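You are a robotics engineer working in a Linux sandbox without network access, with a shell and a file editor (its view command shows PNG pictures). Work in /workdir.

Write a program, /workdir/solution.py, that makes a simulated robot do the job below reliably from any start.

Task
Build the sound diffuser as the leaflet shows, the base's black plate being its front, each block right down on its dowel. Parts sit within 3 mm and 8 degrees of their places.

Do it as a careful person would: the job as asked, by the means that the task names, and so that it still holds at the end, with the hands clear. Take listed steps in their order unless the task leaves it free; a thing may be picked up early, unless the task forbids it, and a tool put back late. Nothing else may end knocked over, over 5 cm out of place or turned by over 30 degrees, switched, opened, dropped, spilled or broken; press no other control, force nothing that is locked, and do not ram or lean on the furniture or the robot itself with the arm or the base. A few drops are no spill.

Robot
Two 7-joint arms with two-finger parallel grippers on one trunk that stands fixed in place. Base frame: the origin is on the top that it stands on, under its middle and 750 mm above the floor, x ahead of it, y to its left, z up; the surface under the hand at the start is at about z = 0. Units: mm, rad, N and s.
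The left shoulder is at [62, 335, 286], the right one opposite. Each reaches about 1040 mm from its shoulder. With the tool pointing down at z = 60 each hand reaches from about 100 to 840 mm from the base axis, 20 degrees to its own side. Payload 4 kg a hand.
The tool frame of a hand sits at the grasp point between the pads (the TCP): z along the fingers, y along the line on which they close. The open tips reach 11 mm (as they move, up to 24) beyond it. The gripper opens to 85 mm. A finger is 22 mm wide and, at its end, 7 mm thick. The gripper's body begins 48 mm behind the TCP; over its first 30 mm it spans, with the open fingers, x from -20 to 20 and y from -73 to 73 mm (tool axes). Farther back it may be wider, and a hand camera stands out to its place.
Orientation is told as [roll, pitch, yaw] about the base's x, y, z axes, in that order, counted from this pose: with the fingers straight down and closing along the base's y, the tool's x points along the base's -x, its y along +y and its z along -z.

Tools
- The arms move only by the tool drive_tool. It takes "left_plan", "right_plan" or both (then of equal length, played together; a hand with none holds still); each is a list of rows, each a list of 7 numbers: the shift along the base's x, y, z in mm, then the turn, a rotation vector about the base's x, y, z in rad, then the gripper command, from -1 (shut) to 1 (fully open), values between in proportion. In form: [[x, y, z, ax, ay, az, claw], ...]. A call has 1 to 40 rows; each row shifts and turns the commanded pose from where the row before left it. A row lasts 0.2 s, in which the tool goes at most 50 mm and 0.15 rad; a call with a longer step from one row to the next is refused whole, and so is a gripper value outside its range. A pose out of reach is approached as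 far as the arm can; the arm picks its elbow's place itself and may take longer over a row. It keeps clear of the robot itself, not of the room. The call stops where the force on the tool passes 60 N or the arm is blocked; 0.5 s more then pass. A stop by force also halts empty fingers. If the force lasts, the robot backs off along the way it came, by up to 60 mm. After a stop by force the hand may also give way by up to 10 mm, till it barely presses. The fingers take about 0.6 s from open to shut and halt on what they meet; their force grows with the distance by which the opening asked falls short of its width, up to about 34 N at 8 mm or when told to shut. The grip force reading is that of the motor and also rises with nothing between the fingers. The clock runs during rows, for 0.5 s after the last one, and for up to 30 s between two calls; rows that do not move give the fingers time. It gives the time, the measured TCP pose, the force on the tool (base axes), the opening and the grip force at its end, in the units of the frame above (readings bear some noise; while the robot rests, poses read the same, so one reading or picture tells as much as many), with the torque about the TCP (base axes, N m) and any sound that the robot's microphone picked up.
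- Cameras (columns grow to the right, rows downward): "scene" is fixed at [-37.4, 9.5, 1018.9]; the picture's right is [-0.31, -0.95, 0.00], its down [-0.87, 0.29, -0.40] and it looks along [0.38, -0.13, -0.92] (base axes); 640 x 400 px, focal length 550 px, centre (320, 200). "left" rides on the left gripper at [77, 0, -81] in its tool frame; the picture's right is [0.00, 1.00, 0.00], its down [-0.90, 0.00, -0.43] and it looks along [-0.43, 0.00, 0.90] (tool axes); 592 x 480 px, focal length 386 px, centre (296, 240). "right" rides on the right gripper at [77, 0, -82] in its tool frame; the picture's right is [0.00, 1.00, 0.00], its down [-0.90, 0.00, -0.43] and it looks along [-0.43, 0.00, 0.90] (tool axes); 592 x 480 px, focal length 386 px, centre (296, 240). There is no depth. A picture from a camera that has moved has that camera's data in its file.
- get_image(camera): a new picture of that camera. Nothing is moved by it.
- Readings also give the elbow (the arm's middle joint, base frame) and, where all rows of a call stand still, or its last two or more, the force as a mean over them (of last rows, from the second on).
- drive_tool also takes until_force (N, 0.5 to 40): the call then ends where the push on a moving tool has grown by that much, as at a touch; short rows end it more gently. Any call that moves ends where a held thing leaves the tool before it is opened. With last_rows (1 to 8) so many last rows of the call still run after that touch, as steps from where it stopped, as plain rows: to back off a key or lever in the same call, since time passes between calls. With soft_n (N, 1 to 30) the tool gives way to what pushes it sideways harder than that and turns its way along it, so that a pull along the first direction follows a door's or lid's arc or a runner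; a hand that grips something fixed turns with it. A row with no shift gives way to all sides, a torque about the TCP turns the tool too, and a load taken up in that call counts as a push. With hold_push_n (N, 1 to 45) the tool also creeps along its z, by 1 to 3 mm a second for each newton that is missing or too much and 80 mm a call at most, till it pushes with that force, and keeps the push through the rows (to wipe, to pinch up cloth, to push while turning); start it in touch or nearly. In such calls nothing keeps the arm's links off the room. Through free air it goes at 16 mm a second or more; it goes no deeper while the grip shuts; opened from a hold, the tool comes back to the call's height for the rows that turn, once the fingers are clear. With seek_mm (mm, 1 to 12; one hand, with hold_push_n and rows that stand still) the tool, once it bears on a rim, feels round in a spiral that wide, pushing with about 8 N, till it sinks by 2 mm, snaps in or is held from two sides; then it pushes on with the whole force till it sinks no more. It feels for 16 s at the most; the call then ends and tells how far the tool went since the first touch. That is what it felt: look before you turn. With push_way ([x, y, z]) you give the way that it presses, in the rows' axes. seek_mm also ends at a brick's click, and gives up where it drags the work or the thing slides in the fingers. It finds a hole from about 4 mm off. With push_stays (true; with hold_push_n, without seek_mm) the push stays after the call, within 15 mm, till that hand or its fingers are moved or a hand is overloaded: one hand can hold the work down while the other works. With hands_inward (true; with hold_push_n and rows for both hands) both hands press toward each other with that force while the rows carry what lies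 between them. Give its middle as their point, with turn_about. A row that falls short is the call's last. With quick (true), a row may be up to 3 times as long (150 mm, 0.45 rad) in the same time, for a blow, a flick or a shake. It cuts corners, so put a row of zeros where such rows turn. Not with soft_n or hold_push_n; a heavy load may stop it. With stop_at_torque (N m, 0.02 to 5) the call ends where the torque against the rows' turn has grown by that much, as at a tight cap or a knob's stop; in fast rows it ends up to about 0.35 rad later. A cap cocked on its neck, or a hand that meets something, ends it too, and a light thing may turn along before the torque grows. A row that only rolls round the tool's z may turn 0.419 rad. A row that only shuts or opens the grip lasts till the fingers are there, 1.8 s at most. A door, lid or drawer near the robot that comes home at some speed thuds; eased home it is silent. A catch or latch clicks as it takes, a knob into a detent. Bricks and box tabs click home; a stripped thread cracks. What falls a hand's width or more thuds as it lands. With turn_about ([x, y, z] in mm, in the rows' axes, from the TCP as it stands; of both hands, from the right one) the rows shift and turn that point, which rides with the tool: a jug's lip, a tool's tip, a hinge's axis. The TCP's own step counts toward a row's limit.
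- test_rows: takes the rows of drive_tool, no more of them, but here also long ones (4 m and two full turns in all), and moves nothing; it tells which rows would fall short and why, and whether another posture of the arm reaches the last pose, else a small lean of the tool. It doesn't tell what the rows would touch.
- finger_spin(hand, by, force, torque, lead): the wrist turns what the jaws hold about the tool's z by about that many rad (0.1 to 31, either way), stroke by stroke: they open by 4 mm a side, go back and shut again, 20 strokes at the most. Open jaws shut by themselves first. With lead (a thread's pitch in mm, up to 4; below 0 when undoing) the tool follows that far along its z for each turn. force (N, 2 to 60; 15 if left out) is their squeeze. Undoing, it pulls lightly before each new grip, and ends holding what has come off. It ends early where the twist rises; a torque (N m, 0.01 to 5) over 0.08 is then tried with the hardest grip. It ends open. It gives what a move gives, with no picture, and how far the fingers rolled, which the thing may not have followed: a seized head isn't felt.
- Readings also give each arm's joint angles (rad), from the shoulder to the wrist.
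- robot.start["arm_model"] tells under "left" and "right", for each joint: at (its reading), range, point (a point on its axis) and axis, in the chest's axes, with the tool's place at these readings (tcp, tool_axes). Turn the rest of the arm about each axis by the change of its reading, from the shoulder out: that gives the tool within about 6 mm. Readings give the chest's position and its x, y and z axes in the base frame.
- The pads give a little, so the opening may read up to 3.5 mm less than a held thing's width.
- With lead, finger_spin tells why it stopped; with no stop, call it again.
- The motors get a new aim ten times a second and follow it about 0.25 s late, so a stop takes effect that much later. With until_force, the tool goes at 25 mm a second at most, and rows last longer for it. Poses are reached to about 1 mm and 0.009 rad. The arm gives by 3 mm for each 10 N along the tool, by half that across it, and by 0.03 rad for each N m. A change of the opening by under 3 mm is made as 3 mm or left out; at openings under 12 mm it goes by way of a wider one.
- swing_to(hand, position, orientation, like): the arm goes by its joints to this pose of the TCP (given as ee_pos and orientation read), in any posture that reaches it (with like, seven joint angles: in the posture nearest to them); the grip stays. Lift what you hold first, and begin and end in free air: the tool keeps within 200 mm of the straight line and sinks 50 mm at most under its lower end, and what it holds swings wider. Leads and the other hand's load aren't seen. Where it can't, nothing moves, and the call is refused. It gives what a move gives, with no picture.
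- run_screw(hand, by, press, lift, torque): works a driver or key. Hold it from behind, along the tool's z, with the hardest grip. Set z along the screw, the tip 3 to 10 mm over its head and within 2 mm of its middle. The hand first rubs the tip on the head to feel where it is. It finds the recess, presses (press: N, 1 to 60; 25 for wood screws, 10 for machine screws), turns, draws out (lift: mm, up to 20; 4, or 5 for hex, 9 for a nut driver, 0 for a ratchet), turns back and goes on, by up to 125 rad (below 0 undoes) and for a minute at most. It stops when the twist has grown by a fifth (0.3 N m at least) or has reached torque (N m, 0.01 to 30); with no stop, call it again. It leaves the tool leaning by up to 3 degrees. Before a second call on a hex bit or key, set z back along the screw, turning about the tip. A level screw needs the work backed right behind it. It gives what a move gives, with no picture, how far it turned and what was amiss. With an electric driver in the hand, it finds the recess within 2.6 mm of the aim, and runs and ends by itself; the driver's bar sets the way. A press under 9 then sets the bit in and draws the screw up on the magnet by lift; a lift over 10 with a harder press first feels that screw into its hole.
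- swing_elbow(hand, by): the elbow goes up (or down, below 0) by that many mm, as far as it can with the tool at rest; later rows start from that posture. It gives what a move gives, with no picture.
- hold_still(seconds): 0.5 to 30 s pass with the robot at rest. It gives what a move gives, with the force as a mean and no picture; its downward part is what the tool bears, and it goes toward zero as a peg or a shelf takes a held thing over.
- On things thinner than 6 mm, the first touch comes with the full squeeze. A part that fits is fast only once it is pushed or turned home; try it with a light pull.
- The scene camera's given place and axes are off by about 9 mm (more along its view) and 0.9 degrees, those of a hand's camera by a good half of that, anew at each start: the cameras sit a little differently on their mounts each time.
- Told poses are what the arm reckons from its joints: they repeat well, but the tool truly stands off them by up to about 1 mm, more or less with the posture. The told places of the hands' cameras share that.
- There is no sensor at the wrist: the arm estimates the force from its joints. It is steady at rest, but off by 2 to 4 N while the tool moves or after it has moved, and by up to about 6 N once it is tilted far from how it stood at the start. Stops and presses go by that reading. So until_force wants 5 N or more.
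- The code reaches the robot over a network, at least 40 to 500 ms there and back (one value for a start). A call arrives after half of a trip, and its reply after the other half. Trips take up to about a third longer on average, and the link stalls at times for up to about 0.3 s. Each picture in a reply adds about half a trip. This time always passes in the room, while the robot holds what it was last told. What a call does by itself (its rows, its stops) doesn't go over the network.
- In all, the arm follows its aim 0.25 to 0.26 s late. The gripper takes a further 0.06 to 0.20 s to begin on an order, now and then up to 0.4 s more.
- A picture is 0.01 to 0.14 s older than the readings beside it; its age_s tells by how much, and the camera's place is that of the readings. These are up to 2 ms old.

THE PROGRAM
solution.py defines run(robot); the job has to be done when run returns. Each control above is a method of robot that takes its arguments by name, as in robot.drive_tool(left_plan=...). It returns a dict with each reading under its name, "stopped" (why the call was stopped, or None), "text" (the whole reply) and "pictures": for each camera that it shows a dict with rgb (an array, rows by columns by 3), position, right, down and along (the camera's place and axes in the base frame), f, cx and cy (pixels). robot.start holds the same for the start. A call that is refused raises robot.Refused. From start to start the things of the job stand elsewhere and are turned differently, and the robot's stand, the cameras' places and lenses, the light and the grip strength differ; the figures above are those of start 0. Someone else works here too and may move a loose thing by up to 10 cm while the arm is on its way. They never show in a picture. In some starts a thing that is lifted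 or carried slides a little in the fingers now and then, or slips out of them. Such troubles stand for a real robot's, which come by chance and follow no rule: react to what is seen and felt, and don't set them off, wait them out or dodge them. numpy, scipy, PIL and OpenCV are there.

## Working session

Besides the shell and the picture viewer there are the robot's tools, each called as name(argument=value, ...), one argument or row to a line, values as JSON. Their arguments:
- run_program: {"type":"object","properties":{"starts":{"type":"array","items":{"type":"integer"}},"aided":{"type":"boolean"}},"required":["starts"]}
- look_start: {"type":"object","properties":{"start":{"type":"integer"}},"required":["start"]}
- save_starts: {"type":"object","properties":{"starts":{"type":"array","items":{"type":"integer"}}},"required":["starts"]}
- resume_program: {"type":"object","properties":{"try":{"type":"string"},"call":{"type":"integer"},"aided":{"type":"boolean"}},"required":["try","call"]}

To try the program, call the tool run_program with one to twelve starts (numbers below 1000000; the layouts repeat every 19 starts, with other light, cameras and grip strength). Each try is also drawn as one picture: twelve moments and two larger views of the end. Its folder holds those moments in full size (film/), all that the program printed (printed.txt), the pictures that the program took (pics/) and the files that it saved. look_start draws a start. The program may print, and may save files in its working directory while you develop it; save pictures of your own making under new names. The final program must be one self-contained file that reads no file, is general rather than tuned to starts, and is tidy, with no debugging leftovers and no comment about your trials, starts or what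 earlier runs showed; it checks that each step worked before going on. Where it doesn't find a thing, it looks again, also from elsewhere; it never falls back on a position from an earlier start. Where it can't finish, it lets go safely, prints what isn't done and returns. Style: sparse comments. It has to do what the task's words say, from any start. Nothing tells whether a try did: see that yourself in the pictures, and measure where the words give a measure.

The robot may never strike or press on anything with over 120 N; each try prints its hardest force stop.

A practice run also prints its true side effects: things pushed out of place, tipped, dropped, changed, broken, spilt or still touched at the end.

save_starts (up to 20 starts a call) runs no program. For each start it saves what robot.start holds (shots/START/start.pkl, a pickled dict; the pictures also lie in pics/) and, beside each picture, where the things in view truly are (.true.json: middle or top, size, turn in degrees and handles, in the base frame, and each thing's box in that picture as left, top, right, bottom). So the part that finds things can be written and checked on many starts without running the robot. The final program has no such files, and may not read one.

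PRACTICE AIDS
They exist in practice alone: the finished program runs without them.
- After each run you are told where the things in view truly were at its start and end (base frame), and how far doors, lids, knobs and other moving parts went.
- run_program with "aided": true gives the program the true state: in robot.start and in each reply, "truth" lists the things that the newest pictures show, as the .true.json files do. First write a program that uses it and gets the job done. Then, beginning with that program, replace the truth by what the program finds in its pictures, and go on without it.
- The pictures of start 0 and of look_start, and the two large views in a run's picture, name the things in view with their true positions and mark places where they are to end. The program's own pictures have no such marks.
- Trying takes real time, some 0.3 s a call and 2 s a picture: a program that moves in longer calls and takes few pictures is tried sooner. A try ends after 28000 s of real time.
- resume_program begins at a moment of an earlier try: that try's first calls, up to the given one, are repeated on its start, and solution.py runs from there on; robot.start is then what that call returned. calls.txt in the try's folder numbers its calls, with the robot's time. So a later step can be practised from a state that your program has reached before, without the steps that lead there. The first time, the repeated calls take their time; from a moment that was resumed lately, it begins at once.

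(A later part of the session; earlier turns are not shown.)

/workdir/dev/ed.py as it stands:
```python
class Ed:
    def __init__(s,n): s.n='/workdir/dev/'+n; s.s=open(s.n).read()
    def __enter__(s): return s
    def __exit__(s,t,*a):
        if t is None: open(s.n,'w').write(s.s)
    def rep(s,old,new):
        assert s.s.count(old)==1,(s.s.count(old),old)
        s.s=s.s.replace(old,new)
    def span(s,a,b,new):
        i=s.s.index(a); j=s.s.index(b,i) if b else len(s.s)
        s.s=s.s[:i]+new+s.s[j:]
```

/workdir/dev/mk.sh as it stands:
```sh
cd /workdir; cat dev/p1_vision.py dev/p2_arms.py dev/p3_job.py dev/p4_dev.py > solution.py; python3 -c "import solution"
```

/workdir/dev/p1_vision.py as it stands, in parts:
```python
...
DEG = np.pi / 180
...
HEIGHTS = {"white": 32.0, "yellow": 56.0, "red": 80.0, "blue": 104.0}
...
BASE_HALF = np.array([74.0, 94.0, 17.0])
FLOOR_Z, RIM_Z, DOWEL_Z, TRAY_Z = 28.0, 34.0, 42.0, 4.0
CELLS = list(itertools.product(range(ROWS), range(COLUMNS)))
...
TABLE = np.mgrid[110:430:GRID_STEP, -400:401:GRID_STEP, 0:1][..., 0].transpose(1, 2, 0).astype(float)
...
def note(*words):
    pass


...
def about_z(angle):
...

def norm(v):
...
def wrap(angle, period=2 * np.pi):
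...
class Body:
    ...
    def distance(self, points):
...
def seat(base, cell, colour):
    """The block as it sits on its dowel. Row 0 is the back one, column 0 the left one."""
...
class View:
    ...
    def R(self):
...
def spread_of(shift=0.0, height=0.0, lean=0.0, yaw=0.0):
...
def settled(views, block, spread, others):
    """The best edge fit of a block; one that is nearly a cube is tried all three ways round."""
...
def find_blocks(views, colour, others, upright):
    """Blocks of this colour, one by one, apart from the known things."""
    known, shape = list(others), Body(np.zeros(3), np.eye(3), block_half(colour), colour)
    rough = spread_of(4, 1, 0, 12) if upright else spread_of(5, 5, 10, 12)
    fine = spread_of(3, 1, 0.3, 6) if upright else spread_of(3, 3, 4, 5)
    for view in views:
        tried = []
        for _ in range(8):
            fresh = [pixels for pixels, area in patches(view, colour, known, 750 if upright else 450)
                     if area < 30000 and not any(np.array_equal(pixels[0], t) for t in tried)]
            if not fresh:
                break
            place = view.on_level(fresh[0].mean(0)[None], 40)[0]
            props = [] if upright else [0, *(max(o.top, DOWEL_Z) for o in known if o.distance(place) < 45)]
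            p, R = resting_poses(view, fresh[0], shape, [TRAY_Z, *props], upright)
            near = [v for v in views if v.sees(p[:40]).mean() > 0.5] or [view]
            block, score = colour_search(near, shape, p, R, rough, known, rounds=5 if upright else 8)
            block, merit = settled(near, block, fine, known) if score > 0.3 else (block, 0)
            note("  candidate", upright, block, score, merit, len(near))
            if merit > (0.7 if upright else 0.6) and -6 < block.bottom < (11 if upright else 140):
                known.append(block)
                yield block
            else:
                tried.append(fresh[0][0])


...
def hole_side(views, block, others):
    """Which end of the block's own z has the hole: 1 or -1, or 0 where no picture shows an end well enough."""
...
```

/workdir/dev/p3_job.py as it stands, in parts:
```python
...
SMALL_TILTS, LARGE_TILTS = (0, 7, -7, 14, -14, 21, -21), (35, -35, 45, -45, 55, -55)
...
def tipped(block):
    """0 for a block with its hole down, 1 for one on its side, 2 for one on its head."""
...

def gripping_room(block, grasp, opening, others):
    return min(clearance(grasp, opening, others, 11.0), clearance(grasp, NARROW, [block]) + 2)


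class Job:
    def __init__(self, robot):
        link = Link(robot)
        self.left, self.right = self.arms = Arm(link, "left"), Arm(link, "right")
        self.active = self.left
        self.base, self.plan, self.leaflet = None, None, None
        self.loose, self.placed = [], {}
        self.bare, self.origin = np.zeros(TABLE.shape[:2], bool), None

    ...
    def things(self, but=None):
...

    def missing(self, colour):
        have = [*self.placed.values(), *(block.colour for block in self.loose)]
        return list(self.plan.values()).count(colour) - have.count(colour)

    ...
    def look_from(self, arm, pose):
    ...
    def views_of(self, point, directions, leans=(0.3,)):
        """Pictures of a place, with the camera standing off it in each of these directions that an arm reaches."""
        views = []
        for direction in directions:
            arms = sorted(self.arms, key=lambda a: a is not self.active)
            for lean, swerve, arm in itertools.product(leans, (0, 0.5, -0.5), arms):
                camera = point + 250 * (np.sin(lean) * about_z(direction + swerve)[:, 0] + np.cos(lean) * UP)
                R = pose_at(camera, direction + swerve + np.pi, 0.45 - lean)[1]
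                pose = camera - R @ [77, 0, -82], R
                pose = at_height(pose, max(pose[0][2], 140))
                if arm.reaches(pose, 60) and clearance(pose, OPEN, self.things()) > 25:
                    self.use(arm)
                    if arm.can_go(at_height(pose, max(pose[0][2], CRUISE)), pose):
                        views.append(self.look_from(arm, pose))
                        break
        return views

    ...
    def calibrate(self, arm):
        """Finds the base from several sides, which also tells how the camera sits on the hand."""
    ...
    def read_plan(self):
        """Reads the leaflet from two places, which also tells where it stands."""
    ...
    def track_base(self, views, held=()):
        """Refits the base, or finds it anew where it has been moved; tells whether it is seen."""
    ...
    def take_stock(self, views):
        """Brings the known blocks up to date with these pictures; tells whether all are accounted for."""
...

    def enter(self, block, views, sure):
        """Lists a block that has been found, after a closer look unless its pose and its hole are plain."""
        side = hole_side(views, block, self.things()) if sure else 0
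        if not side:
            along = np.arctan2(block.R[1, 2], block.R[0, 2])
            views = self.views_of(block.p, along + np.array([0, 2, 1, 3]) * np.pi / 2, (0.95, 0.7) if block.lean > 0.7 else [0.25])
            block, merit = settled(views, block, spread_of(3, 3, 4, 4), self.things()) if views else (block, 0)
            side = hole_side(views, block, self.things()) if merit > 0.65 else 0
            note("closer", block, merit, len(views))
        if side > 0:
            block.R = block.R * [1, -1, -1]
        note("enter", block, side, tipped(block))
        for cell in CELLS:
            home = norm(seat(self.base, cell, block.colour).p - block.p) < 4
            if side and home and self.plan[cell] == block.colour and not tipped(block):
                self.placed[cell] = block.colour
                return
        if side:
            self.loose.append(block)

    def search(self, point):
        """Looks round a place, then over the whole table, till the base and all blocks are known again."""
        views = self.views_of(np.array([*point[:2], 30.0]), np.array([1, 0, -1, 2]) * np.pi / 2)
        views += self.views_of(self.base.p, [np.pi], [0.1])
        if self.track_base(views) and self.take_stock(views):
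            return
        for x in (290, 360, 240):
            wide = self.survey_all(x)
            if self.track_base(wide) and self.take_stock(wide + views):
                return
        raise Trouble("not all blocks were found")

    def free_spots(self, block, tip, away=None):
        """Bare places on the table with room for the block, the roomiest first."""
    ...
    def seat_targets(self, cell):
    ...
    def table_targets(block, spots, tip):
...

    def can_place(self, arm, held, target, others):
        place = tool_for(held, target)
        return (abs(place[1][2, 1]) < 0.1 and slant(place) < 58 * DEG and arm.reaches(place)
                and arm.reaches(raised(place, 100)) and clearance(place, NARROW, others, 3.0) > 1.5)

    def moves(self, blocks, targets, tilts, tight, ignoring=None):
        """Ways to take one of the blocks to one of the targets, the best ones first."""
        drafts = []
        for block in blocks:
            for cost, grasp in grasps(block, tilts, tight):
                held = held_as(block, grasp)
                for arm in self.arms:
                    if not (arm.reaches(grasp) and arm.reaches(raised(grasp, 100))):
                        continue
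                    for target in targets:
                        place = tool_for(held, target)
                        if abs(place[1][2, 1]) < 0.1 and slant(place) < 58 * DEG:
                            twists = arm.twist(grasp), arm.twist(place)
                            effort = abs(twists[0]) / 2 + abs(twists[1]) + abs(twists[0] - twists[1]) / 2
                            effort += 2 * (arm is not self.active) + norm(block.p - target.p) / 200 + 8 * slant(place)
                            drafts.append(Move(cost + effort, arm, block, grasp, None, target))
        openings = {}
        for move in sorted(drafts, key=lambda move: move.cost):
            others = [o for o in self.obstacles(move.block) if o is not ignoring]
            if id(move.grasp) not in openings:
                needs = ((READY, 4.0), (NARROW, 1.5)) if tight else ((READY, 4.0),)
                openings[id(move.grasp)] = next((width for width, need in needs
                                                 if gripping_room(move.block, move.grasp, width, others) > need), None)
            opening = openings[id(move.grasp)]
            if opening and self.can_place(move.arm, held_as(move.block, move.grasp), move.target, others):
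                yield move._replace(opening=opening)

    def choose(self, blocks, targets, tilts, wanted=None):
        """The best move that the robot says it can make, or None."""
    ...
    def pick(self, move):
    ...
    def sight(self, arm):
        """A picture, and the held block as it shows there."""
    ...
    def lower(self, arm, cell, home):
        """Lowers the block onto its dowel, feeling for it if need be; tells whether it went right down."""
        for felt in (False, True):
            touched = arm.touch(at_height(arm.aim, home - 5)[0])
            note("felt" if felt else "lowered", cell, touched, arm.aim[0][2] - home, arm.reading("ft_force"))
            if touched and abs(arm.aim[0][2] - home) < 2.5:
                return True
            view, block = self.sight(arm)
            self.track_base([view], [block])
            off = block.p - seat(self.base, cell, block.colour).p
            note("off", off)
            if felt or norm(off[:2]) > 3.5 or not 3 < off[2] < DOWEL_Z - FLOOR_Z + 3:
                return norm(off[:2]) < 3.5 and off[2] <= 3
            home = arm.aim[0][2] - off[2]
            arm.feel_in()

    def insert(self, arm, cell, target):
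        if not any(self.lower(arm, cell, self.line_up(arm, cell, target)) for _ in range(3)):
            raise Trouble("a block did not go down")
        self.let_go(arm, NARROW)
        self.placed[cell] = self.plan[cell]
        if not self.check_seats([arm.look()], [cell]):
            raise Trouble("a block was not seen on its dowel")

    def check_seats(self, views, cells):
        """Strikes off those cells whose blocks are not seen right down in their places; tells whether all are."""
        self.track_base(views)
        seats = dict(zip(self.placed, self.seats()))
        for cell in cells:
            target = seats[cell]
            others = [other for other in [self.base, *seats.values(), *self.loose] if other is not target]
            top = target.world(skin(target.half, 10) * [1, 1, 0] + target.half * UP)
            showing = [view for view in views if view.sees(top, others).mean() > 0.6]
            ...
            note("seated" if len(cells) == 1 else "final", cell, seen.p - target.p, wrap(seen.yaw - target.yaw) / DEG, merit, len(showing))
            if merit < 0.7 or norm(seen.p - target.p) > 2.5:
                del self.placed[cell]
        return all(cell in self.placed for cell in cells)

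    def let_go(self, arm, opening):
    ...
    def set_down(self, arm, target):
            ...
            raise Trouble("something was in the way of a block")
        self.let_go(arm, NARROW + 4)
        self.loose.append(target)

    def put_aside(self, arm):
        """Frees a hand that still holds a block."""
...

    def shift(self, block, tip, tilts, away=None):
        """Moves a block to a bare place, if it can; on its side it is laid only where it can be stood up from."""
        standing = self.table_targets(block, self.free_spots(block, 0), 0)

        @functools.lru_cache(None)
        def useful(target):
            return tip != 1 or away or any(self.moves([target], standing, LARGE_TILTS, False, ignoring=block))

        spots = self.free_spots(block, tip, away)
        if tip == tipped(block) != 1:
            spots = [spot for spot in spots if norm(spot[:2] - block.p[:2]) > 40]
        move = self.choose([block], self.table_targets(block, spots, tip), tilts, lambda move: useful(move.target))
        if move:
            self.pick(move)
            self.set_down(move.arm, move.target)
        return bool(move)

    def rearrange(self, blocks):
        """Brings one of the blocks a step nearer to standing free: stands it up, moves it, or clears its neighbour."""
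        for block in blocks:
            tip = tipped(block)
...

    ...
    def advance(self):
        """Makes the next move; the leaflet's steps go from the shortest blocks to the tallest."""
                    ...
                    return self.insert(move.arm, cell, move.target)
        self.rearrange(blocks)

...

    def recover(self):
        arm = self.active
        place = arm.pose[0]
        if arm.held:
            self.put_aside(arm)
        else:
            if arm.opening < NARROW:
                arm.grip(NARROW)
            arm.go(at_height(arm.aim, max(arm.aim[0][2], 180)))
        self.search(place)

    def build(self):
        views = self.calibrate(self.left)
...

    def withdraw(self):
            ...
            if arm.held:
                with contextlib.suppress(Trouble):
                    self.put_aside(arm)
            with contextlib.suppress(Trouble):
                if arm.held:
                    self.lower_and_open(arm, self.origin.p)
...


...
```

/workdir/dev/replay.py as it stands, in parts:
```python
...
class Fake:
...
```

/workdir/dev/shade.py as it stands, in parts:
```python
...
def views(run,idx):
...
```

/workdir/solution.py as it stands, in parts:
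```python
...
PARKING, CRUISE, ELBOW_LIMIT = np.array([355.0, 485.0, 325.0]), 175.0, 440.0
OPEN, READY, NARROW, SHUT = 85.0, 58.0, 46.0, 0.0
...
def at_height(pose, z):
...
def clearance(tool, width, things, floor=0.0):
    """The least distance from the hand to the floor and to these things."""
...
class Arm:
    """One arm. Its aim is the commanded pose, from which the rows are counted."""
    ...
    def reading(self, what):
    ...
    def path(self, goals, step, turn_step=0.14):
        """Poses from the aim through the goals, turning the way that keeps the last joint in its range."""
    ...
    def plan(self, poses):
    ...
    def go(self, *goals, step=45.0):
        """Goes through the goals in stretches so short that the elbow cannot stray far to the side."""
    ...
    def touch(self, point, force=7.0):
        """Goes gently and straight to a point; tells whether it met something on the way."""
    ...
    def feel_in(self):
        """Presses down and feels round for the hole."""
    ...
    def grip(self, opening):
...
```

```bash
cd /workdir && cat > /tmp/e7.py <<'EOF'
import sys; sys.path.insert(0,'/workdir/dev')
from ed import Ed
with Ed('p1_vision.py') as e:
    e.rep('''            if merit > (0.7 if upright else 0.6) and -6 < block.bottom < (11 if upright else 140):
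''','''            apart = all(other.distance(block.p) > 7 for other in known)
            if apart and merit > (0.85 if upright else 0.6) and -6 < block.bottom < (11 if upright else 140):
''')
    e.rep("FLOOR_Z, RIM_Z, DOWEL_Z, TRAY_Z = 28.0, 34.0, 42.0, 4.0","FLOOR_Z, RIM_Z, DOWEL_Z, TRAY_Z, TRAY_RIM_Z = 28.0, 34.0, 42.0, 4.0, 12.0")
with Ed('p3_job.py') as e:
    e.span("def gripping_room(","class Job:",'''def misfit(block, target):
    """How far a block is from a seat, as a share of what is let pass."""
    return max(norm(block.p - target.p) / 3.0, abs(wrap(block.yaw - target.yaw, np.pi / 2)) / (5 * DEG))


''')
    e.rep('''                        views.append(self.look_from(arm, pose))
                        break
''','''                        with contextlib.suppress(Trouble):
                            views.append(self.look_from(arm, pose))
                        break
''')
    e.span("    def enter(self","    def search(self",'''    def enter(self, block, views, sure):
        """Lists a block that has been found, after a closer look unless it plainly stands on end."""
        side = hole_side(views, block, self.things()) if sure and block.lean < 0.1 else 0
        if not side:
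            along = np.arctan2(block.R[1, 2], block.R[0, 2]) + np.array([0, 2, 1, 3]) * np.pi / 2
            close = self.views_of(block.p, along, (0.95, 0.7) if block.lean > 0.7 else [0.25]) or views
            block, merit = settled(close, block, spread_of(3, 3, 4, 4), self.things())
            note("closer", block, merit, len(close))
            if merit < 0.7:
                return
            side = hole_side(close + views, block, self.things())
        if side > 0 or side == 0 and block.R[2, 2] < 0:
            block.R = block.R * [1, -1, -1]
        note("enter", block, side, tipped(block))
        for cell in self.open_cells(block.colour):
            if not tipped(block) and misfit(block, seat(self.base, cell, block.colour)) < 1:
                self.placed[cell] = block.colour
                return
        self.loose.append(block)

''')
    e.rep('''    def missing(self, colour):''','''    def open_cells(self, colour):
        return [cell for cell in CELLS if cell not in self.placed and self.plan[cell] == colour]

    def missing(self, colour):''')
    e.rep('''    def can_place(self''','''    def opening_for(self, block, grasp, others, tight):
        """The opening with which the fingers get round the block without touching anything, or None."""
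        around = self.bare[norm(TABLE - block.p * [1, 1, 0]) < 36]
        floor = 1.0 if around.size > 200 and around.all() else TRAY_RIM_Z - 1
        for opening, need in [(READY, 4.0), (NARROW, 1.5)][:1 + tight]:
            if min(clearance(grasp, opening, others, floor), clearance(grasp, NARROW, [block]) + 2) > need:
                return opening
        return None

    def can_place(self''')
    e.span("                needs = ((READY","            opening = openings[","""                openings[id(move.grasp)] = self.opening_for(move.block, move.grasp, others, tight)
""")
    e.span("        for felt in (False, True):","    def insert(self",'''        for feel in (True, True, False):
            touched = arm.touch(at_height(arm.aim, home - 5)[0])
            note("lowered", cell, touched, arm.aim[0][2] - home, arm.reading("ft_force"))
            if touched and abs(arm.aim[0][2] - home) < 2.5:
                return True
            view, block = self.sight(arm)
            self.track_base([view], [block])
            off = block.p - seat(self.base, cell, block.colour).p
            note("off", off)
            if not feel or norm(off[:2]) > 3.5 or off[2] < 3:
                return norm(off[:2]) <= 3.5 and off[2] < 3
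            home = arm.aim[0][2] - off[2]
            note("felt")
            arm.feel_in()

''')
    e.rep("if merit < 0.7 or norm(seen.p - target.p) > 2.5:","if merit < 0.7 or misfit(seen, target) > 1:")
    e.span("    def shift(self","    def rearrange(self",'''    def shift(self, block, tip, tilts, away=None):
        """Moves a block to a bare place from which it can go on, or just away from another; tells whether it could."""
        if tip:
            onward = self.table_targets(block, self.free_spots(block, tip - 1)[:3], tip - 1), LARGE_TILTS
        else:
            onward = [target for cell in self.open_cells(block.colour) for target in self.seat_targets(cell)], SMALL_TILTS

        @functools.lru_cache(None)
        def useful(target):
            return away or any(self.moves([target], *onward, tight=False, ignoring=block))

        targets = self.table_targets(block, self.free_spots(block, tip, away), tip)
        move = self.choose([block], targets, tilts, lambda move: useful(move.target))
        if move:
            self.pick(move)
            self.set_down(move.arm, move.target)
            self.loose.append(move.target)
        return bool(move)

''')
    e.rep('''        self.let_go(arm, NARROW + 4)
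        self.loose.append(target)
''','''        self.let_go(arm, NARROW + 4)
''')
    e.span("        for cell in CELLS:\n            if cell not in self.placed and self.plan[cell] == colour:","        self.rearrange(blocks)",'''        for cell in self.open_cells(colour):
            move = self.choose(ready, self.seat_targets(cell), SMALL_TILTS)
            if move:
                self.pick(move)
                return self.insert(move.arm, cell, move.target)
''')
    e.span("    def recover(self):","    def build(self):",'''    def recover(self):
        """Frees the hand and looks where things have got to."""
        arm = self.active
        if arm.held:
            self.put_aside(arm)
        elif arm.opening < NARROW:
            arm.grip(NARROW)
        arm.go(at_height(arm.aim, max(arm.aim[0][2], CRUISE)))
        self.search(arm.aim[0])

''')
EOF
python3 /tmp/e7.py && sh dev/mk.sh && grep -n "candidate True" runs/01[67]_start*/notes.txt | awk -F'] ' '$1 ~ /\[(3|4)[0-9]$/' | awk '{print $(NF-1)}' | sort -n | head -12 | tr '\n' ' '
cat > dev/t12.py <<'EOF'
import sys,pickle,time; sys.path.insert(0,'.'); sys.path.insert(0,'dev')
import numpy as np, solution as S
from solution import *
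from replay import Fake,End
# planning only: can every pose of every colour be brought to its seat?
def job_of(run):
    F=Fake(run)
    class Any(Fake):
        def __getattr__(s,name):
            def f(**k):
                if name=='get_image':
                    while s.L[s.i][0]!='get_image': s.i+=1
                    s.i+=1
                    r=dict(); 
                    for q in s.L[:s.i]: r.update(q[2])
                    return r
                return {'stopped':None}
            return f
    j=Job(Any(run)); Arm.go=lambda s,*g,**k:setattr(s,'aim',g[-1]); Arm.can_go=lambda s,*g:True; Arm.unwind=lambda s:None
    v=j.calibrate(j.left); j.read_plan(); v+=j.calibrate(j.right); print(run,j.take_stock(v),j.bare.sum())
    return j
for run in sys.argv[1:]:
    j=job_of(run); j.pick=lambda m:j.loose.remove(m.block); j.set_down=lambda a,t:None
    done=[]; j.insert=lambda a,c,t:(j.placed.__setitem__(c,j.plan[c]),done.append(1))
    rng=np.random.default_rng(0)
    for colour in HEIGHTS:
        for k in range(3):
            if k<2: j.advance(); continue
            b=next(x for x in j.loose if x.colour==colour); out=[]
            for tip in (1,1,1,2):
                loose,placed=list(j.loose),dict(j.placed); j.loose.remove(b)
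                sp=j.free_spots(b,tip); T=j.table_targets(b,[sp[rng.integers(len(sp))]],tip); t=T[rng.integers(len(T))]; t.R=about_z(rng.uniform(0,1))@t.R
                j.loose.append(t); done.clear(); n=0; t0=time.time()
                try:
                    while not done and n<6: j.advance(); n+=1
                except Trouble: n=-1-n
                out.append((tip,n,round(time.time()-t0,1))); j.loose,j.placed=loose,placed
            print(' ',colour,out); j.advance()
EOF
time python3 dev/t12.py 017_start7 017_start14 017_start5
```

```text
017_start7 True 9085
  white [(1, -1, 4.1), (1, 3, 2.3), (1, 2, 0.4), (2, 6, 52.7)]
  yellow [(1, 3, 8.1), (1, 3, 6.5), (1, 2, 0.6), (2, 6, 31.5)]
  red [(1, 3, 2.9), (1, 2, 0.3), (1, 3, 2.2), (2, 6, 28.2)]
  blue [(1, 2, 0.6), (1, 3, 2.9), (1, 3, 3.2), (2, 6, 17.3)]
017_start14 True 8803
  white [(1, 3, 2.0), (1, 2, 1.2), (1, 3, 2.2), (2, 6, 23.1)]
  yellow [(1, 3, 2.3), (1, 2, 0.4), (1, 2, 0.7), (2, 3, 1.5)]
  red [(1, 3, 4.6), (1, 3, 3.3), (1, 3, 2.3), (2, 6, 18.4)]
  blue [(1, 2, 0.6), (1, 3, 3.4), (1, 3, 3.2), (2, 6, 37.8)]
017_start5 True 8735
  white [(1, 2, 0.5), (1, 3, 2.4), (1, 2, 0.5), (2, 6, 35.3)]
  yellow [(1, 3, 3.1), (1, 3, 4.2), (1, 3, 3.0), (2, 6, 34.7)]
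  red [(1, 2, 0.5), (1, 3, 1.6), (1, 3, 2.2), (2, 4, 5.0)]
  blue [(1, 2, 0.6), (1, 3, 3.7), (1, 3, 3.7), (2, 3, 1.5)]
real	6m32.569s
user	6m31.240s
sys	0m1.520s
```

```bash
cd /workdir && wc -l dev/p*.py && cat dev/p3_job.py
```

```text
  598 dev/p1_vision.py
  287 dev/p2_arms.py
  591 dev/p3_job.py
   57 dev/p4_dev.py
   11 dev/pics.py
 1544 total


# ---------------------------------------------------------------- the job

SMALL_TILTS, LARGE_TILTS = (0, 7, -7, 14, -14, 21, -21), (35, -35, 45, -45, 55, -55)
CUBE_TURNS = Rotation.create_group("O").as_matrix()
Move = collections.namedtuple("Move", "cost arm block grasp opening target")


def tipped(block):
    """0 for a block with its hole down, 1 for one on its side, 2 for one on its head."""
    return round(np.arccos(np.clip(block.R[2, 2], -1, 1)) / (np.pi / 2))


def misfit(block, target):
    """How far a block is from a seat, as a share of what is let pass."""
    return max(norm(block.p - target.p) / 3.0, abs(wrap(block.yaw - target.yaw, np.pi / 2)) / (5 * DEG))


class Job:
    def __init__(self, robot):
        link = Link(robot)
        self.left, self.right = self.arms = Arm(link, "left"), Arm(link, "right")
        self.active = self.left
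        self.base, self.plan, self.leaflet = None, None, None
        self.loose, self.placed = [], {}
        self.bare, self.origin = np.zeros(TABLE.shape[:2], bool), None

    def seats(self, base=None):
        return [seat(base or self.base, cell, colour) for cell, colour in self.placed.items()]

    def things(self, but=None):
        return [thing for thing in [self.base, self.leaflet, *self.seats(), *self.loose] if thing not in (but, None)]

    def obstacles(self, but=None):
        dowels = [Body(seat(self.base, cell, "white").p * [1, 1, 0], self.base.R, [3, 3, DOWEL_Z])
                  for cell in CELLS if cell not in self.placed]
        return self.things(but) + dowels

    def open_cells(self, colour):
        return [cell for cell in CELLS if cell not in self.placed and self.plan[cell] == colour]

    def missing(self, colour):
        have = [*self.placed.values(), *(block.colour for block in self.loose)]
        return list(self.plan.values()).count(colour) - have.count(colour)

    # ---- getting about

    def travel(self, arm, goal):
        """Goes to the goal over the top of whatever stands between."""
        poses = arm.path([goal], 20.0)
        things = self.things(self.leaflet)
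        z = headroom(poses, hand_skin(READY if arm.held else OPEN)[::2], things, 15) + 15
        z = max(z, headroom(poses, arm.held.world(skin(arm.held.half, 10)), things, 18) + 12 if arm.held else CRUISE)
        goals = [goal]
        if goal[0][2] < z - 0.5:
            goals.insert(0, at_height(goal, z))
        if arm.aim[0][2] < z - 0.5:
            goals.insert(0, at_height(arm.aim, z))
        arm.go(*goals)

    def park(self, arm):
        if not arm.parked:
            self.travel(arm, pose_at(PARKING * [1, arm.side, 1], np.pi))
            arm.unwind()
            arm.parked = True

    def use(self, arm):
        self.park(self.right if arm is self.left else self.left)
        self.active = arm

    def look_from(self, arm, pose):
        self.use(arm)
        arm.opening = SHUT if arm.held else OPEN
        self.travel(arm, pose)
        return arm.look()

    def views_of(self, point, directions, leans=(0.3,)):
        """Pictures of a place, with the camera standing off it in each of these directions that an arm reaches."""
        views = []
        for direction in directions:
            arms = sorted(self.arms, key=lambda a: a is not self.active)
            for lean, swerve, arm in itertools.product(leans, (0, 0.5, -0.5), arms):
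                camera = point + 250 * (np.sin(lean) * about_z(direction + swerve)[:, 0] + np.cos(lean) * UP)
                R = pose_at(camera, direction + swerve + np.pi, 0.45 - lean)[1]
                pose = camera - R @ [77, 0, -82], R
                pose = at_height(pose, max(pose[0][2], 140))
                if arm.reaches(pose, 60) and clearance(pose, OPEN, self.things()) > 25:
                    self.use(arm)
                    if arm.can_go(at_height(pose, max(pose[0][2], CRUISE)), pose):
                        with contextlib.suppress(Trouble):
                            views.append(self.look_from(arm, pose))
                        break
        return views

    # ---- finding things

    def survey(self, arm, x=290):
        """Pictures of the arm's side of the table."""
        places = (-110, 60, 240) if arm is self.left else (-370, -200)
        return [self.look_from(arm, pose_at([x, y, 300], np.pi - arm.side * np.pi / 2, 20 * DEG)) for y in places]

    def survey_all(self, x=290):
        return [view for arm in sorted(self.arms, key=lambda a: a is not self.active) for view in self.survey(arm, x)]

    def calibrate(self, arm):
        """Finds the base from several sides, which also tells how the camera sits on the hand."""
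        for x in (290, 340, 250, 290):
            arm.lens.mount[:] = 0
            views = self.survey(arm, x)
            sights = [sight for sight in map(find_base, views) if sight]
            if not sights:
                continue
            middle = sights[0][0].p[:2]
            for quarter, z in (1, 260), (1, 150), (2, 150), (2, 260), (0, 175):
                pose = pose_at([*middle, z], quarter * arm.side * np.pi / 2)
                if arm.can_go(pose):
                    sights += filter(None, [find_base(self.look_from(arm, pose))])
            base = start = self.flat(sights[-1][0])
            for tolerance in (50, 15, 5, 2):
                base = solve([s[1] for s in sights], base, start, spread_of(20, 0.3, 0.03, 10), np.eye(3), tolerance, arm.lens)
            misses = [np.median(np.abs(marks.misses(base))) for _, marks in sights]
            note("calibrated", arm.name, arm.lens.mount, misses, base)
            if len(sights) >= 3 and max(misses) < 0.7:
                self.base = self.flat(base)
                return views
        raise Trouble("the base was not found")

    @staticmethod
    def flat(base):
        return base.at([*base.p[:2], BASE_HALF[2]], about_z(base.yaw))

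    def read_plan(self):
        """Reads the leaflet from two places, which also tells where it stands."""
        readings = []
        for z, y in itertools.product((320, 280), (-150, -50, -100, -180, 0)):
            view = self.look_from(self.left, pose_at([400, y, z], 0.0))
            plan, quad = read_leaflet(view) or (None, None)
            for earlier_plan, earlier_view, earlier_quad in readings:
                if plan == earlier_plan:
                    self.plan, self.leaflet = plan, leaflet_body([earlier_view, view], [earlier_quad, quad])
                    note("leaflet", self.leaflet.world([0, -120, 100]), self.leaflet.R[:, 2], self.leaflet.R[:, 1])
                    return
            if plan:
                readings.append((plan, view, quad))
        raise Trouble("the leaflet could not be read")

    def track_base(self, views, held=()):
        """Refits the base, or finds it anew where it has been moved; tells whether it is seen."""
        def refit(base):
            return joint_fit(views, self.flat(base), spread_of(2, 0.4, 0.05, 1), [*self.seats(base), *self.loose, *held])

        base, support = refit(self.base)
        note("track base", base, support)
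        if support < 0.75:
            fits = [refit(sight[0]) for sight in (find_base(view, held) for view in views) if sight]
            base, support = max([(base, support), *fits], key=lambda fit: fit[1])
            note("base found", base, support)
        if support >= 0.75:
            self.base = self.flat(base)
        return support >= 0.75

    def drop_moved(self, views, blocks, least):
        """Strikes off those blocks that the pictures do not show where they were; tells whether there are any."""
        count = len(self.loose)
        for block in blocks:
            others = self.things(block)
            showing = [view for view in views if view.sees(block.world(skin(block.half, 10)), others).mean() > 0.6]
            merit = borne_out(showing, block, spread_of(2, 1, 1, 3), others)[1] if showing else 1.0
            if merit < 0.8:
                note("weak", block, merit, least)
            if merit < least:
                note("gone", block, merit)
                self.loose.remove(block)
        return len(self.loose) < count

    def take_stock(self, views):
        """Brings the known blocks up to date with these pictures; tells whether all are accounted for."""
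        self.drop_moved(views, list(self.loose), 0.6)
        for upright, colour in itertools.product((True, False), reversed(HEIGHTS)):
            for block in find_blocks(views, colour, self.things(), upright) if self.missing(colour) else ():
                self.enter(block, views, upright)
                if not self.missing(colour):
                    break
        for view in views:
            self.bare |= (norm(sample(view.tone, view.project(TABLE))[..., :2]) < 0.13) & view.sees(TABLE, self.things())
        return not any(map(self.missing, HEIGHTS))

    def enter(self, block, views, sure):
        """Lists a block that has been found, after a closer look unless it plainly stands on end."""
        side = hole_side(views, block, self.things()) if sure and block.lean < 0.1 else 0
        if not side:
            along = np.arctan2(block.R[1, 2], block.R[0, 2]) + np.array([0, 2, 1, 3]) * np.pi / 2
            close = self.views_of(block.p, along, (0.95, 0.7) if block.lean > 0.7 else [0.25]) or views
            block, merit = settled(close, block, spread_of(3, 3, 4, 4), self.things())
            note("closer", block, merit, len(close))
            if merit < 0.7:
                return
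            side = hole_side(close + views, block, self.things())
        if side > 0 or side == 0 and block.R[2, 2] < 0:
            block.R = block.R * [1, -1, -1]
        note("enter", block, side, tipped(block))
        for cell in self.open_cells(block.colour):
            if not tipped(block) and misfit(block, seat(self.base, cell, block.colour)) < 1:
                self.placed[cell] = block.colour
                return
        self.loose.append(block)

    def search(self, point):
        """Looks round a place, then over the whole table, till the base and all blocks are known again."""
        views = self.views_of(np.array([*point[:2], 30.0]), np.array([1, 0, -1, 2]) * np.pi / 2)
        views += self.views_of(self.base.p, [np.pi], [0.1])
        if self.track_base(views) and self.take_stock(views):
            return
        for x in (290, 360, 240):
            wide = self.survey_all(x)
            if self.track_base(wide) and self.take_stock(wide + views):
                return
        raise Trouble("not all blocks were found")

    def free_spots(self, block, tip, away=None):
        """Bare places on the table with room for the block, the roomiest first."""
        free = self.bare.copy()
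        for thing in [*self.things(block), MAST]:
            free &= thing.distance(TABLE + 20 * UP) > 12
        room = cv2.distanceTransform(np.pad(free, 1).astype(np.uint8), cv2.DIST_L2, 5)[1:-1, 1:-1] * GRID_STEP
        fits = room > norm(block.half[1:] if tip == 1 else block.half[:2]) + 4
        merit = np.minimum(room, 75) - norm(TABLE - block.p) / 12
        if away:
            fits &= away.distance(TABLE + 20 * UP) > 100
        spots = []
        while fits.any() and len(spots) < 6:
            spots.append(TABLE[fits][merit[fits].argmax()])
            fits &= norm(TABLE - spots[-1]) > 50
        note("spots", tip, spots)
        return spots

    # ---- choosing a move

    def seat_targets(self, cell):
        target = seat(self.base, cell, self.plan[cell])
        return [target.at(target.p, target.R @ about_z(k * np.pi / 2)) for k in range(4)]

    @staticmethod
    def table_targets(block, spots, tip):
        turns = [about_z(yaw) @ R for R in CUBE_TURNS for yaw in (0, np.pi / 4) if tipped(block.at(block.p, R)) == tip]
        return [block.at(spot + UP * (np.abs(R[2]) @ block.half), R) for spot in spots for R in turns]

    def opening_for(self, block, grasp, others, tight):
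        """The opening with which the fingers get round the block without touching anything, or None."""
        around = self.bare[norm(TABLE - block.p * [1, 1, 0]) < 36]
        floor = 1.0 if around.size > 200 and around.all() else TRAY_RIM_Z - 1
        for opening, need in [(READY, 4.0), (NARROW, 1.5)][:1 + tight]:
            if min(clearance(grasp, opening, others, floor), clearance(grasp, NARROW, [block]) + 2) > need:
                return opening
        return None

    def can_place(self, arm, held, target, others):
        place = tool_for(held, target)
        return (abs(place[1][2, 1]) < 0.1 and slant(place) < 58 * DEG and arm.reaches(place)
                and arm.reaches(raised(place, 100)) and clearance(place, NARROW, others, 3.0) > 1.5)

    def moves(self, blocks, targets, tilts, tight, ignoring=None):
        """Ways to take one of the blocks to one of the targets, the best ones first."""
        drafts = []
        for block in blocks:
            for cost, grasp in grasps(block, tilts, tight):
                held = held_as(block, grasp)
                for arm in self.arms:
                    if not (arm.reaches(grasp) and arm.reaches(raised(grasp, 100))):
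                        continue
                    for target in targets:
                        place = tool_for(held, target)
                        if abs(place[1][2, 1]) < 0.1 and slant(place) < 58 * DEG:
                            twists = arm.twist(grasp), arm.twist(place)
                            effort = abs(twists[0]) / 2 + abs(twists[1]) + abs(twists[0] - twists[1]) / 2
                            effort += 2 * (arm is not self.active) + norm(block.p - target.p) / 200 + 8 * slant(place)
                            drafts.append(Move(cost + effort, arm, block, grasp, None, target))
        openings = {}
        for move in sorted(drafts, key=lambda move: move.cost):
            others = [o for o in self.obstacles(move.block) if o is not ignoring]
            if id(move.grasp) not in openings:
                openings[id(move.grasp)] = self.opening_for(move.block, move.grasp, others, tight)
            opening = openings[id(move.grasp)]
            if opening and self.can_place(move.arm, held_as(move.block, move.grasp), move.target, others):
                yield move._replace(opening=opening)

    def choose(self, blocks, targets, tilts, wanted=None):
        """The best move that the robot says it can make, or None."""
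        for tight in (False, True):
            moves = list(itertools.islice(filter(wanted, self.moves(blocks, targets, tilts, tight)), 14))
            for move in sorted(moves, key=lambda move: move.arm is not moves[0].arm):
                self.use(move.arm)
                place = tool_for(held_as(move.block, move.grasp), move.target)
                z = max(move.grasp[0][2], place[0][2]) + 90
                if move.arm.can_go(at_height(move.grasp, z), move.grasp, at_height(move.grasp, z), at_height(place, z), place):
                    note("move", move.arm.name, move.block, "to", move.target.p, "cost", move.cost, heading(move.grasp[1]) / DEG,
                         heading(place[1]) / DEG, slant(move.grasp) / DEG, slant(place) / DEG, move.opening, tight)
                    return move
                note("no go", move.arm.link.readings["text"])
        return None

    # ---- handling a block

    def confirm(self, view, block):
        """Refits a block that is about to be taken."""
        others = self.things(block)
        if view.sees(block.world(skin(block.half, 10)), others, 3).mean() < 0.4:
            note("hidden")
            return
        seen, merit = borne_out([view], block, spread_of(3, 1, 0.3 if block.lean < 3 * DEG else 2, 4), others, 4)
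        note("confirm", seen, seen.p - block.p, merit)
        if merit < 0.65 or norm(seen.p - block.p) > 7:
            self.loose.remove(block)
            raise Trouble("a block was not where it had been")
        block.p, block.R = seen.p, seen.R

    def pick(self, move):
        arm, block = move.arm, move.block
        held, way = held_as(block, move.grasp), downward(move.grasp[1][:, 1])
        arm.aim, arm.opening = arm.pose, move.opening
        near = [other for other in self.loose if norm(other.p - block.p) < 130]
        run_in = move.grasp[0] - 30 * way, move.grasp[1]
        z = max(headroom([run_in], hand_skin(move.opening), self.things(self.leaflet), 12) + 15, run_in[0][2] + 20)
        self.travel(arm, at_height(run_in, max(z, max(other.top for other in near) + 32)))
        view = arm.look()
        self.confirm(view, block)
        if tipped(block) != 1 and hole_side([view], block, self.things(block)) > 0:
            block.R = block.R * [1, -1, -1]
            raise Trouble("a block stood the other way up")
        if self.drop_moved([view], [other for other in near if other is not block], 0.4):
            raise Trouble("a block was not where it had been")
        p, R = tool_for(held, block)
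        arm.go(at_height((p - 30 * way, R), arm.aim[0][2]))
        if (way[2] > -0.99 and arm.touch(p - 30 * way)) or arm.touch(p):
            self.loose.remove(block)
            raise Trouble("the fingers met something")
        self.confirm(arm.look(), block)
        arm.grip(SHUT)
        note("gripped", arm.width)
        self.loose.remove(block)
        if abs(arm.width - SIDE) > 3.5:
            raise Trouble("the grip missed")
        arm.held, self.origin = held_as(block, arm.pose), block
        arm.held.p[1] = 0

    def sight(self, arm):
        """A picture, and the held block as it shows there."""
        view = arm.look()
        block, support = find_held(view, carried(arm.held, view.tool), self.things())
        held = held_as(block, view.tool)
        note("sight", held.p - arm.held.p, turn_of(held.R @ arm.held.R.T) / DEG, support, block)
        if support < 0.65:
            raise Trouble("the held block could not be made out")
        arm.held = held
        return view, block

    def fetch_base(self, arm):
        """Finds the base again with a block in the hand."""
        middle = self.base.p[:2]
        for shift in ([0, 0], [0, 70], [0, -70], [70, 0], [-50, 0]):
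            pose = pose_at([*middle + shift, 290], heading(arm.aim[1]), 15 * DEG)
            if arm.reaches(pose) and self.track_base([self.look_from(arm, pose)], [carried(arm.held, pose)]):
                return
        raise Trouble("the base was not found")

    def hover_height(self, arm, place, margin):
        """The TCP height at which hand and block clear all that stands within the margin."""
        block = arm.held.world(skin(arm.held.half, 10))
        return max(headroom([place], block, [self.base, *self.seats()], margin),
                   headroom([place], np.vstack([block, hand_skin(READY)]), self.things(self.leaflet), 18)) + 12

    def line_up(self, arm, cell, target):
        """Holds the block over its dowel by sight; gives the aim's height at which it will be home."""
        shift = np.inf
        for _ in range(8):
            targets = sorted(self.seat_targets(cell), key=lambda t: norm(turn_of(t.R @ target.R.T)))
            target = next((t for t in targets if self.can_place(arm, arm.held, t, self.obstacles())), None)
            if not target:
                raise Trouble("the block sits badly in the fingers")
            place = tool_for(arm.held, target)
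            low, high = (self.hover_height(arm, place, margin) for margin in (18, 200))
            if norm(place[0][:2] - arm.aim[0][:2]) > 6 or arm.aim[0][2] < low - 9:
                arm.go(at_height(arm.aim, max(arm.aim[0][2], high)))
                self.travel(arm, at_height(place, high))
            view, block = self.sight(arm)
            if not self.track_base([view], [block]):
                self.fetch_base(arm)
                continue
            target = min(self.seat_targets(cell), key=lambda t: norm(turn_of(t.R @ target.R.T)))
            place = tool_for(held_as(block, arm.aim), target)
            shift, swing = norm(target.p[:2] - block.p[:2]), norm(turn_of(target.R @ block.R.T))
            note("shift", shift, swing / DEG)
            low, z = self.hover_height(arm, place, 18), arm.aim[0][2]
            if shift < 6 and swing < 4 * DEG and z > low - 9:
                arm.go(at_height(place, np.clip(z - 3, low - 6, low)))
                if shift < 0.9 and swing < 1.2 * DEG and z < low + 10:
                    return place[0][2]
            else:
                self.travel(arm, at_height(place, max(z, low)))
        if shift > 2.5:
            raise Trouble("the block could not be lined up")
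        return place[0][2]

    def lower(self, arm, cell, home):
        """Lowers the block onto its dowel, feeling for it if need be; tells whether it went right down."""
        for feel in (True, True, False):
            touched = arm.touch(at_height(arm.aim, home - 5)[0])
            note("lowered", cell, touched, arm.aim[0][2] - home, arm.reading("ft_force"))
            if touched and abs(arm.aim[0][2] - home) < 2.5:
                return True
            view, block = self.sight(arm)
            self.track_base([view], [block])
            off = block.p - seat(self.base, cell, block.colour).p
            note("off", off)
            if not feel or norm(off[:2]) > 3.5 or off[2] < 3:
                return norm(off[:2]) <= 3.5 and off[2] < 3
            home = arm.aim[0][2] - off[2]
            note("felt")
            arm.feel_in()

    def insert(self, arm, cell, target):
        if not any(self.lower(arm, cell, self.line_up(arm, cell, target)) for _ in range(3)):
            raise Trouble("a block did not go down")
        self.let_go(arm, NARROW)
        self.placed[cell] = self.plan[cell]
        if not self.check_seats([arm.look()], [cell]):
            raise Trouble("a block was not seen on its dowel")

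    def check_seats(self, views, cells):
        """Strikes off those cells whose blocks are not seen right down in their places; tells whether all are."""
        self.track_base(views)
        seats = dict(zip(self.placed, self.seats()))
        for cell in cells:
            target = seats[cell]
            others = [other for other in [self.base, *seats.values(), *self.loose] if other is not target]
            top = target.world(skin(target.half, 10) * [1, 1, 0] + target.half * UP)
            showing = [view for view in views if view.sees(top, others).mean() > 0.6]
            seen, merit = borne_out(showing or views, target, spread_of(1.5, 0.4, 0.5, 2), others)
            note("seated" if len(cells) == 1 else "final", cell, seen.p - target.p, wrap(seen.yaw - target.yaw) / DEG, merit, len(showing))
            if merit < 0.7 or misfit(seen, target) > 1:
                del self.placed[cell]
        return all(cell in self.placed for cell in cells)

    def let_go(self, arm, opening):
        arm.grip(opening)
        arm.go(raised(arm.aim, 55))

    def set_down(self, arm, target):
        place = tool_for(arm.held, target)
        self.travel(arm, raised(place, 25))
        self.sight(arm)
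        place = tool_for(arm.held, target)
        arm.go(raised(place, 15))
        arm.touch(raised(place, -6)[0])
        note("set down", arm.aim[0] - place[0])
        if arm.aim[0][2] > place[0][2] + 8:
            raise Trouble("something was in the way of a block")
        self.let_go(arm, NARROW + 4)

    def put_aside(self, arm):
        """Frees a hand that still holds a block."""
        arm.go(at_height(arm.aim, max(arm.aim[0][2], self.hover_height(arm, arm.aim, 200))))
        block = carried(arm.held, arm.aim)
        spots = [self.free_spots(block, tip) for tip in range(3)]
        targets = [target for tip in range(3) for target in self.table_targets(block, spots[tip], tip)]
        targets.sort(key=lambda t: slant(tool_for(arm.held, t)) * 3 + abs(arm.twist(tool_for(arm.held, t))))
        if self.origin.bottom < 10 and self.origin.lean < 3 * DEG:
            targets.append(self.origin)
        for target in targets:
            if self.can_place(arm, arm.held, target, self.obstacles()):
                return self.set_down(arm, target)
        self.lower_and_open(arm, [*spots[1], self.origin.p][0])

    def lower_and_open(self, arm, spot):
        """Lowers whatever the hand holds at this spot till it touches, and lets go."""
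        self.travel(arm, (np.array([*spot[:2], arm.aim[0][2]]), arm.aim[1]))
        arm.touch(at_height(arm.aim, tip_reach(SIDE))[0])
        self.let_go(arm, READY)

    # ---- the whole job

    def shift(self, block, tip, tilts, away=None):
        """Moves a block to a bare place from which it can go on, or just away from another; tells whether it could."""
        if tip:
            onward = self.table_targets(block, self.free_spots(block, tip - 1)[:3], tip - 1), LARGE_TILTS
        else:
            onward = [target for cell in self.open_cells(block.colour) for target in self.seat_targets(cell)], SMALL_TILTS

        @functools.lru_cache(None)
        def useful(target):
            return away or any(self.moves([target], *onward, tight=False, ignoring=block))

        targets = self.table_targets(block, self.free_spots(block, tip, away), tip)
        move = self.choose([block], targets, tilts, lambda move: useful(move.target))
        if move:
            self.pick(move)
            self.set_down(move.arm, move.target)
            self.loose.append(move.target)
        return bool(move)

    def rearrange(self, blocks):
        """Brings one of the blocks a step nearer to standing free: stands it up, moves it, or clears its neighbour."""
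        for block in blocks:
            tip = tipped(block)
            if tip and self.shift(block, tip - 1, LARGE_TILTS + SMALL_TILTS) or self.shift(block, tip, SMALL_TILTS):
                return
        for block in blocks:
            near = [other for other in self.loose if other is not block and block.distance(other.p * [1, 1, 0]) < 100]
            for other in sorted(near, key=lambda other: block.distance(other.p * [1, 1, 0]) - other.top / 3):
                if self.shift(other, tipped(other), SMALL_TILTS, away=block):
                    return
        raise Trouble("no way was found to take a block")

    def in_the_way(self, block):
        beside = self.base.distance(block.world(skin(block.half, 10)) * [1, 1, 0]).min() < 25
        return block.bottom > 12 or beside and tipped(block) > 0

    def advance(self):
        """Makes the next move; the leaflet's steps go from the shortest blocks to the tallest."""
        colour = min((self.plan[cell] for cell in CELLS if cell not in self.placed), key=HEIGHTS.get)
        blocks = sorted(filter(self.in_the_way, self.loose), key=lambda block: -block.top)
        blocks = blocks or [block for block in self.loose if block.colour == colour]
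        ready = [block for block in blocks if block.colour == colour and not tipped(block)]
        for cell in self.open_cells(colour):
            move = self.choose(ready, self.seat_targets(cell), SMALL_TILTS)
            if move:
                self.pick(move)
                return self.insert(move.arm, cell, move.target)
        self.rearrange(blocks)

    def inspect(self):
        """Looks at the finished work from above."""
        views = [view for y in (-45, 45)
                 for view in self.views_of(self.base.world([0, y, 60]), [np.pi, np.pi / 2, -np.pi / 2], [0.1])]
        if not self.check_seats(views, CELLS):
            raise Trouble("a block was not seen on its dowel")

    def recover(self):
        """Frees the hand and looks where things have got to."""
        arm = self.active
        if arm.held:
            self.put_aside(arm)
        elif arm.opening < NARROW:
            arm.grip(NARROW)
        arm.go(at_height(arm.aim, max(arm.aim[0][2], CRUISE)))
        self.search(arm.aim[0])

    def build(self):
        views = self.calibrate(self.left)
        self.read_plan()
        views += self.calibrate(self.right)
        if not self.take_stock(views):
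            self.search(self.base.p)
        troubles, upset = collections.Counter(), False
        for _ in range(80):
            try:
                if upset:
                    self.recover()
                upset = False
                if len(self.placed) == len(CELLS):
                    return self.inspect()
                self.advance()
            except Trouble as trouble:
                note("TROUBLE", trouble)
                upset = True
                troubles[len(self.placed)] += 1
                if troubles[len(self.placed)] > 6:
                    raise
        raise Trouble("too many moves were needed")

    def withdraw(self):
        """Sets down what a hand still holds and takes both hands clear."""
        for arm in sorted(self.arms, key=lambda a: a is not self.active):
            if arm.held:
                with contextlib.suppress(Trouble):
                    self.put_aside(arm)
            with contextlib.suppress(Trouble):
                if arm.held:
                    self.lower_and_open(arm, self.origin.p)
                self.park(arm)


def run(robot):
    job = Job(robot)
    try:
        job.build()
    except Trouble as trouble:
        cells = [(row + 1, column + 1) for row, column in CELLS if (row, column) not in job.placed]
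        print(f"Not finished: {trouble}. Not done (row from the back, column from the left): {cells}")
    job.withdraw()
```

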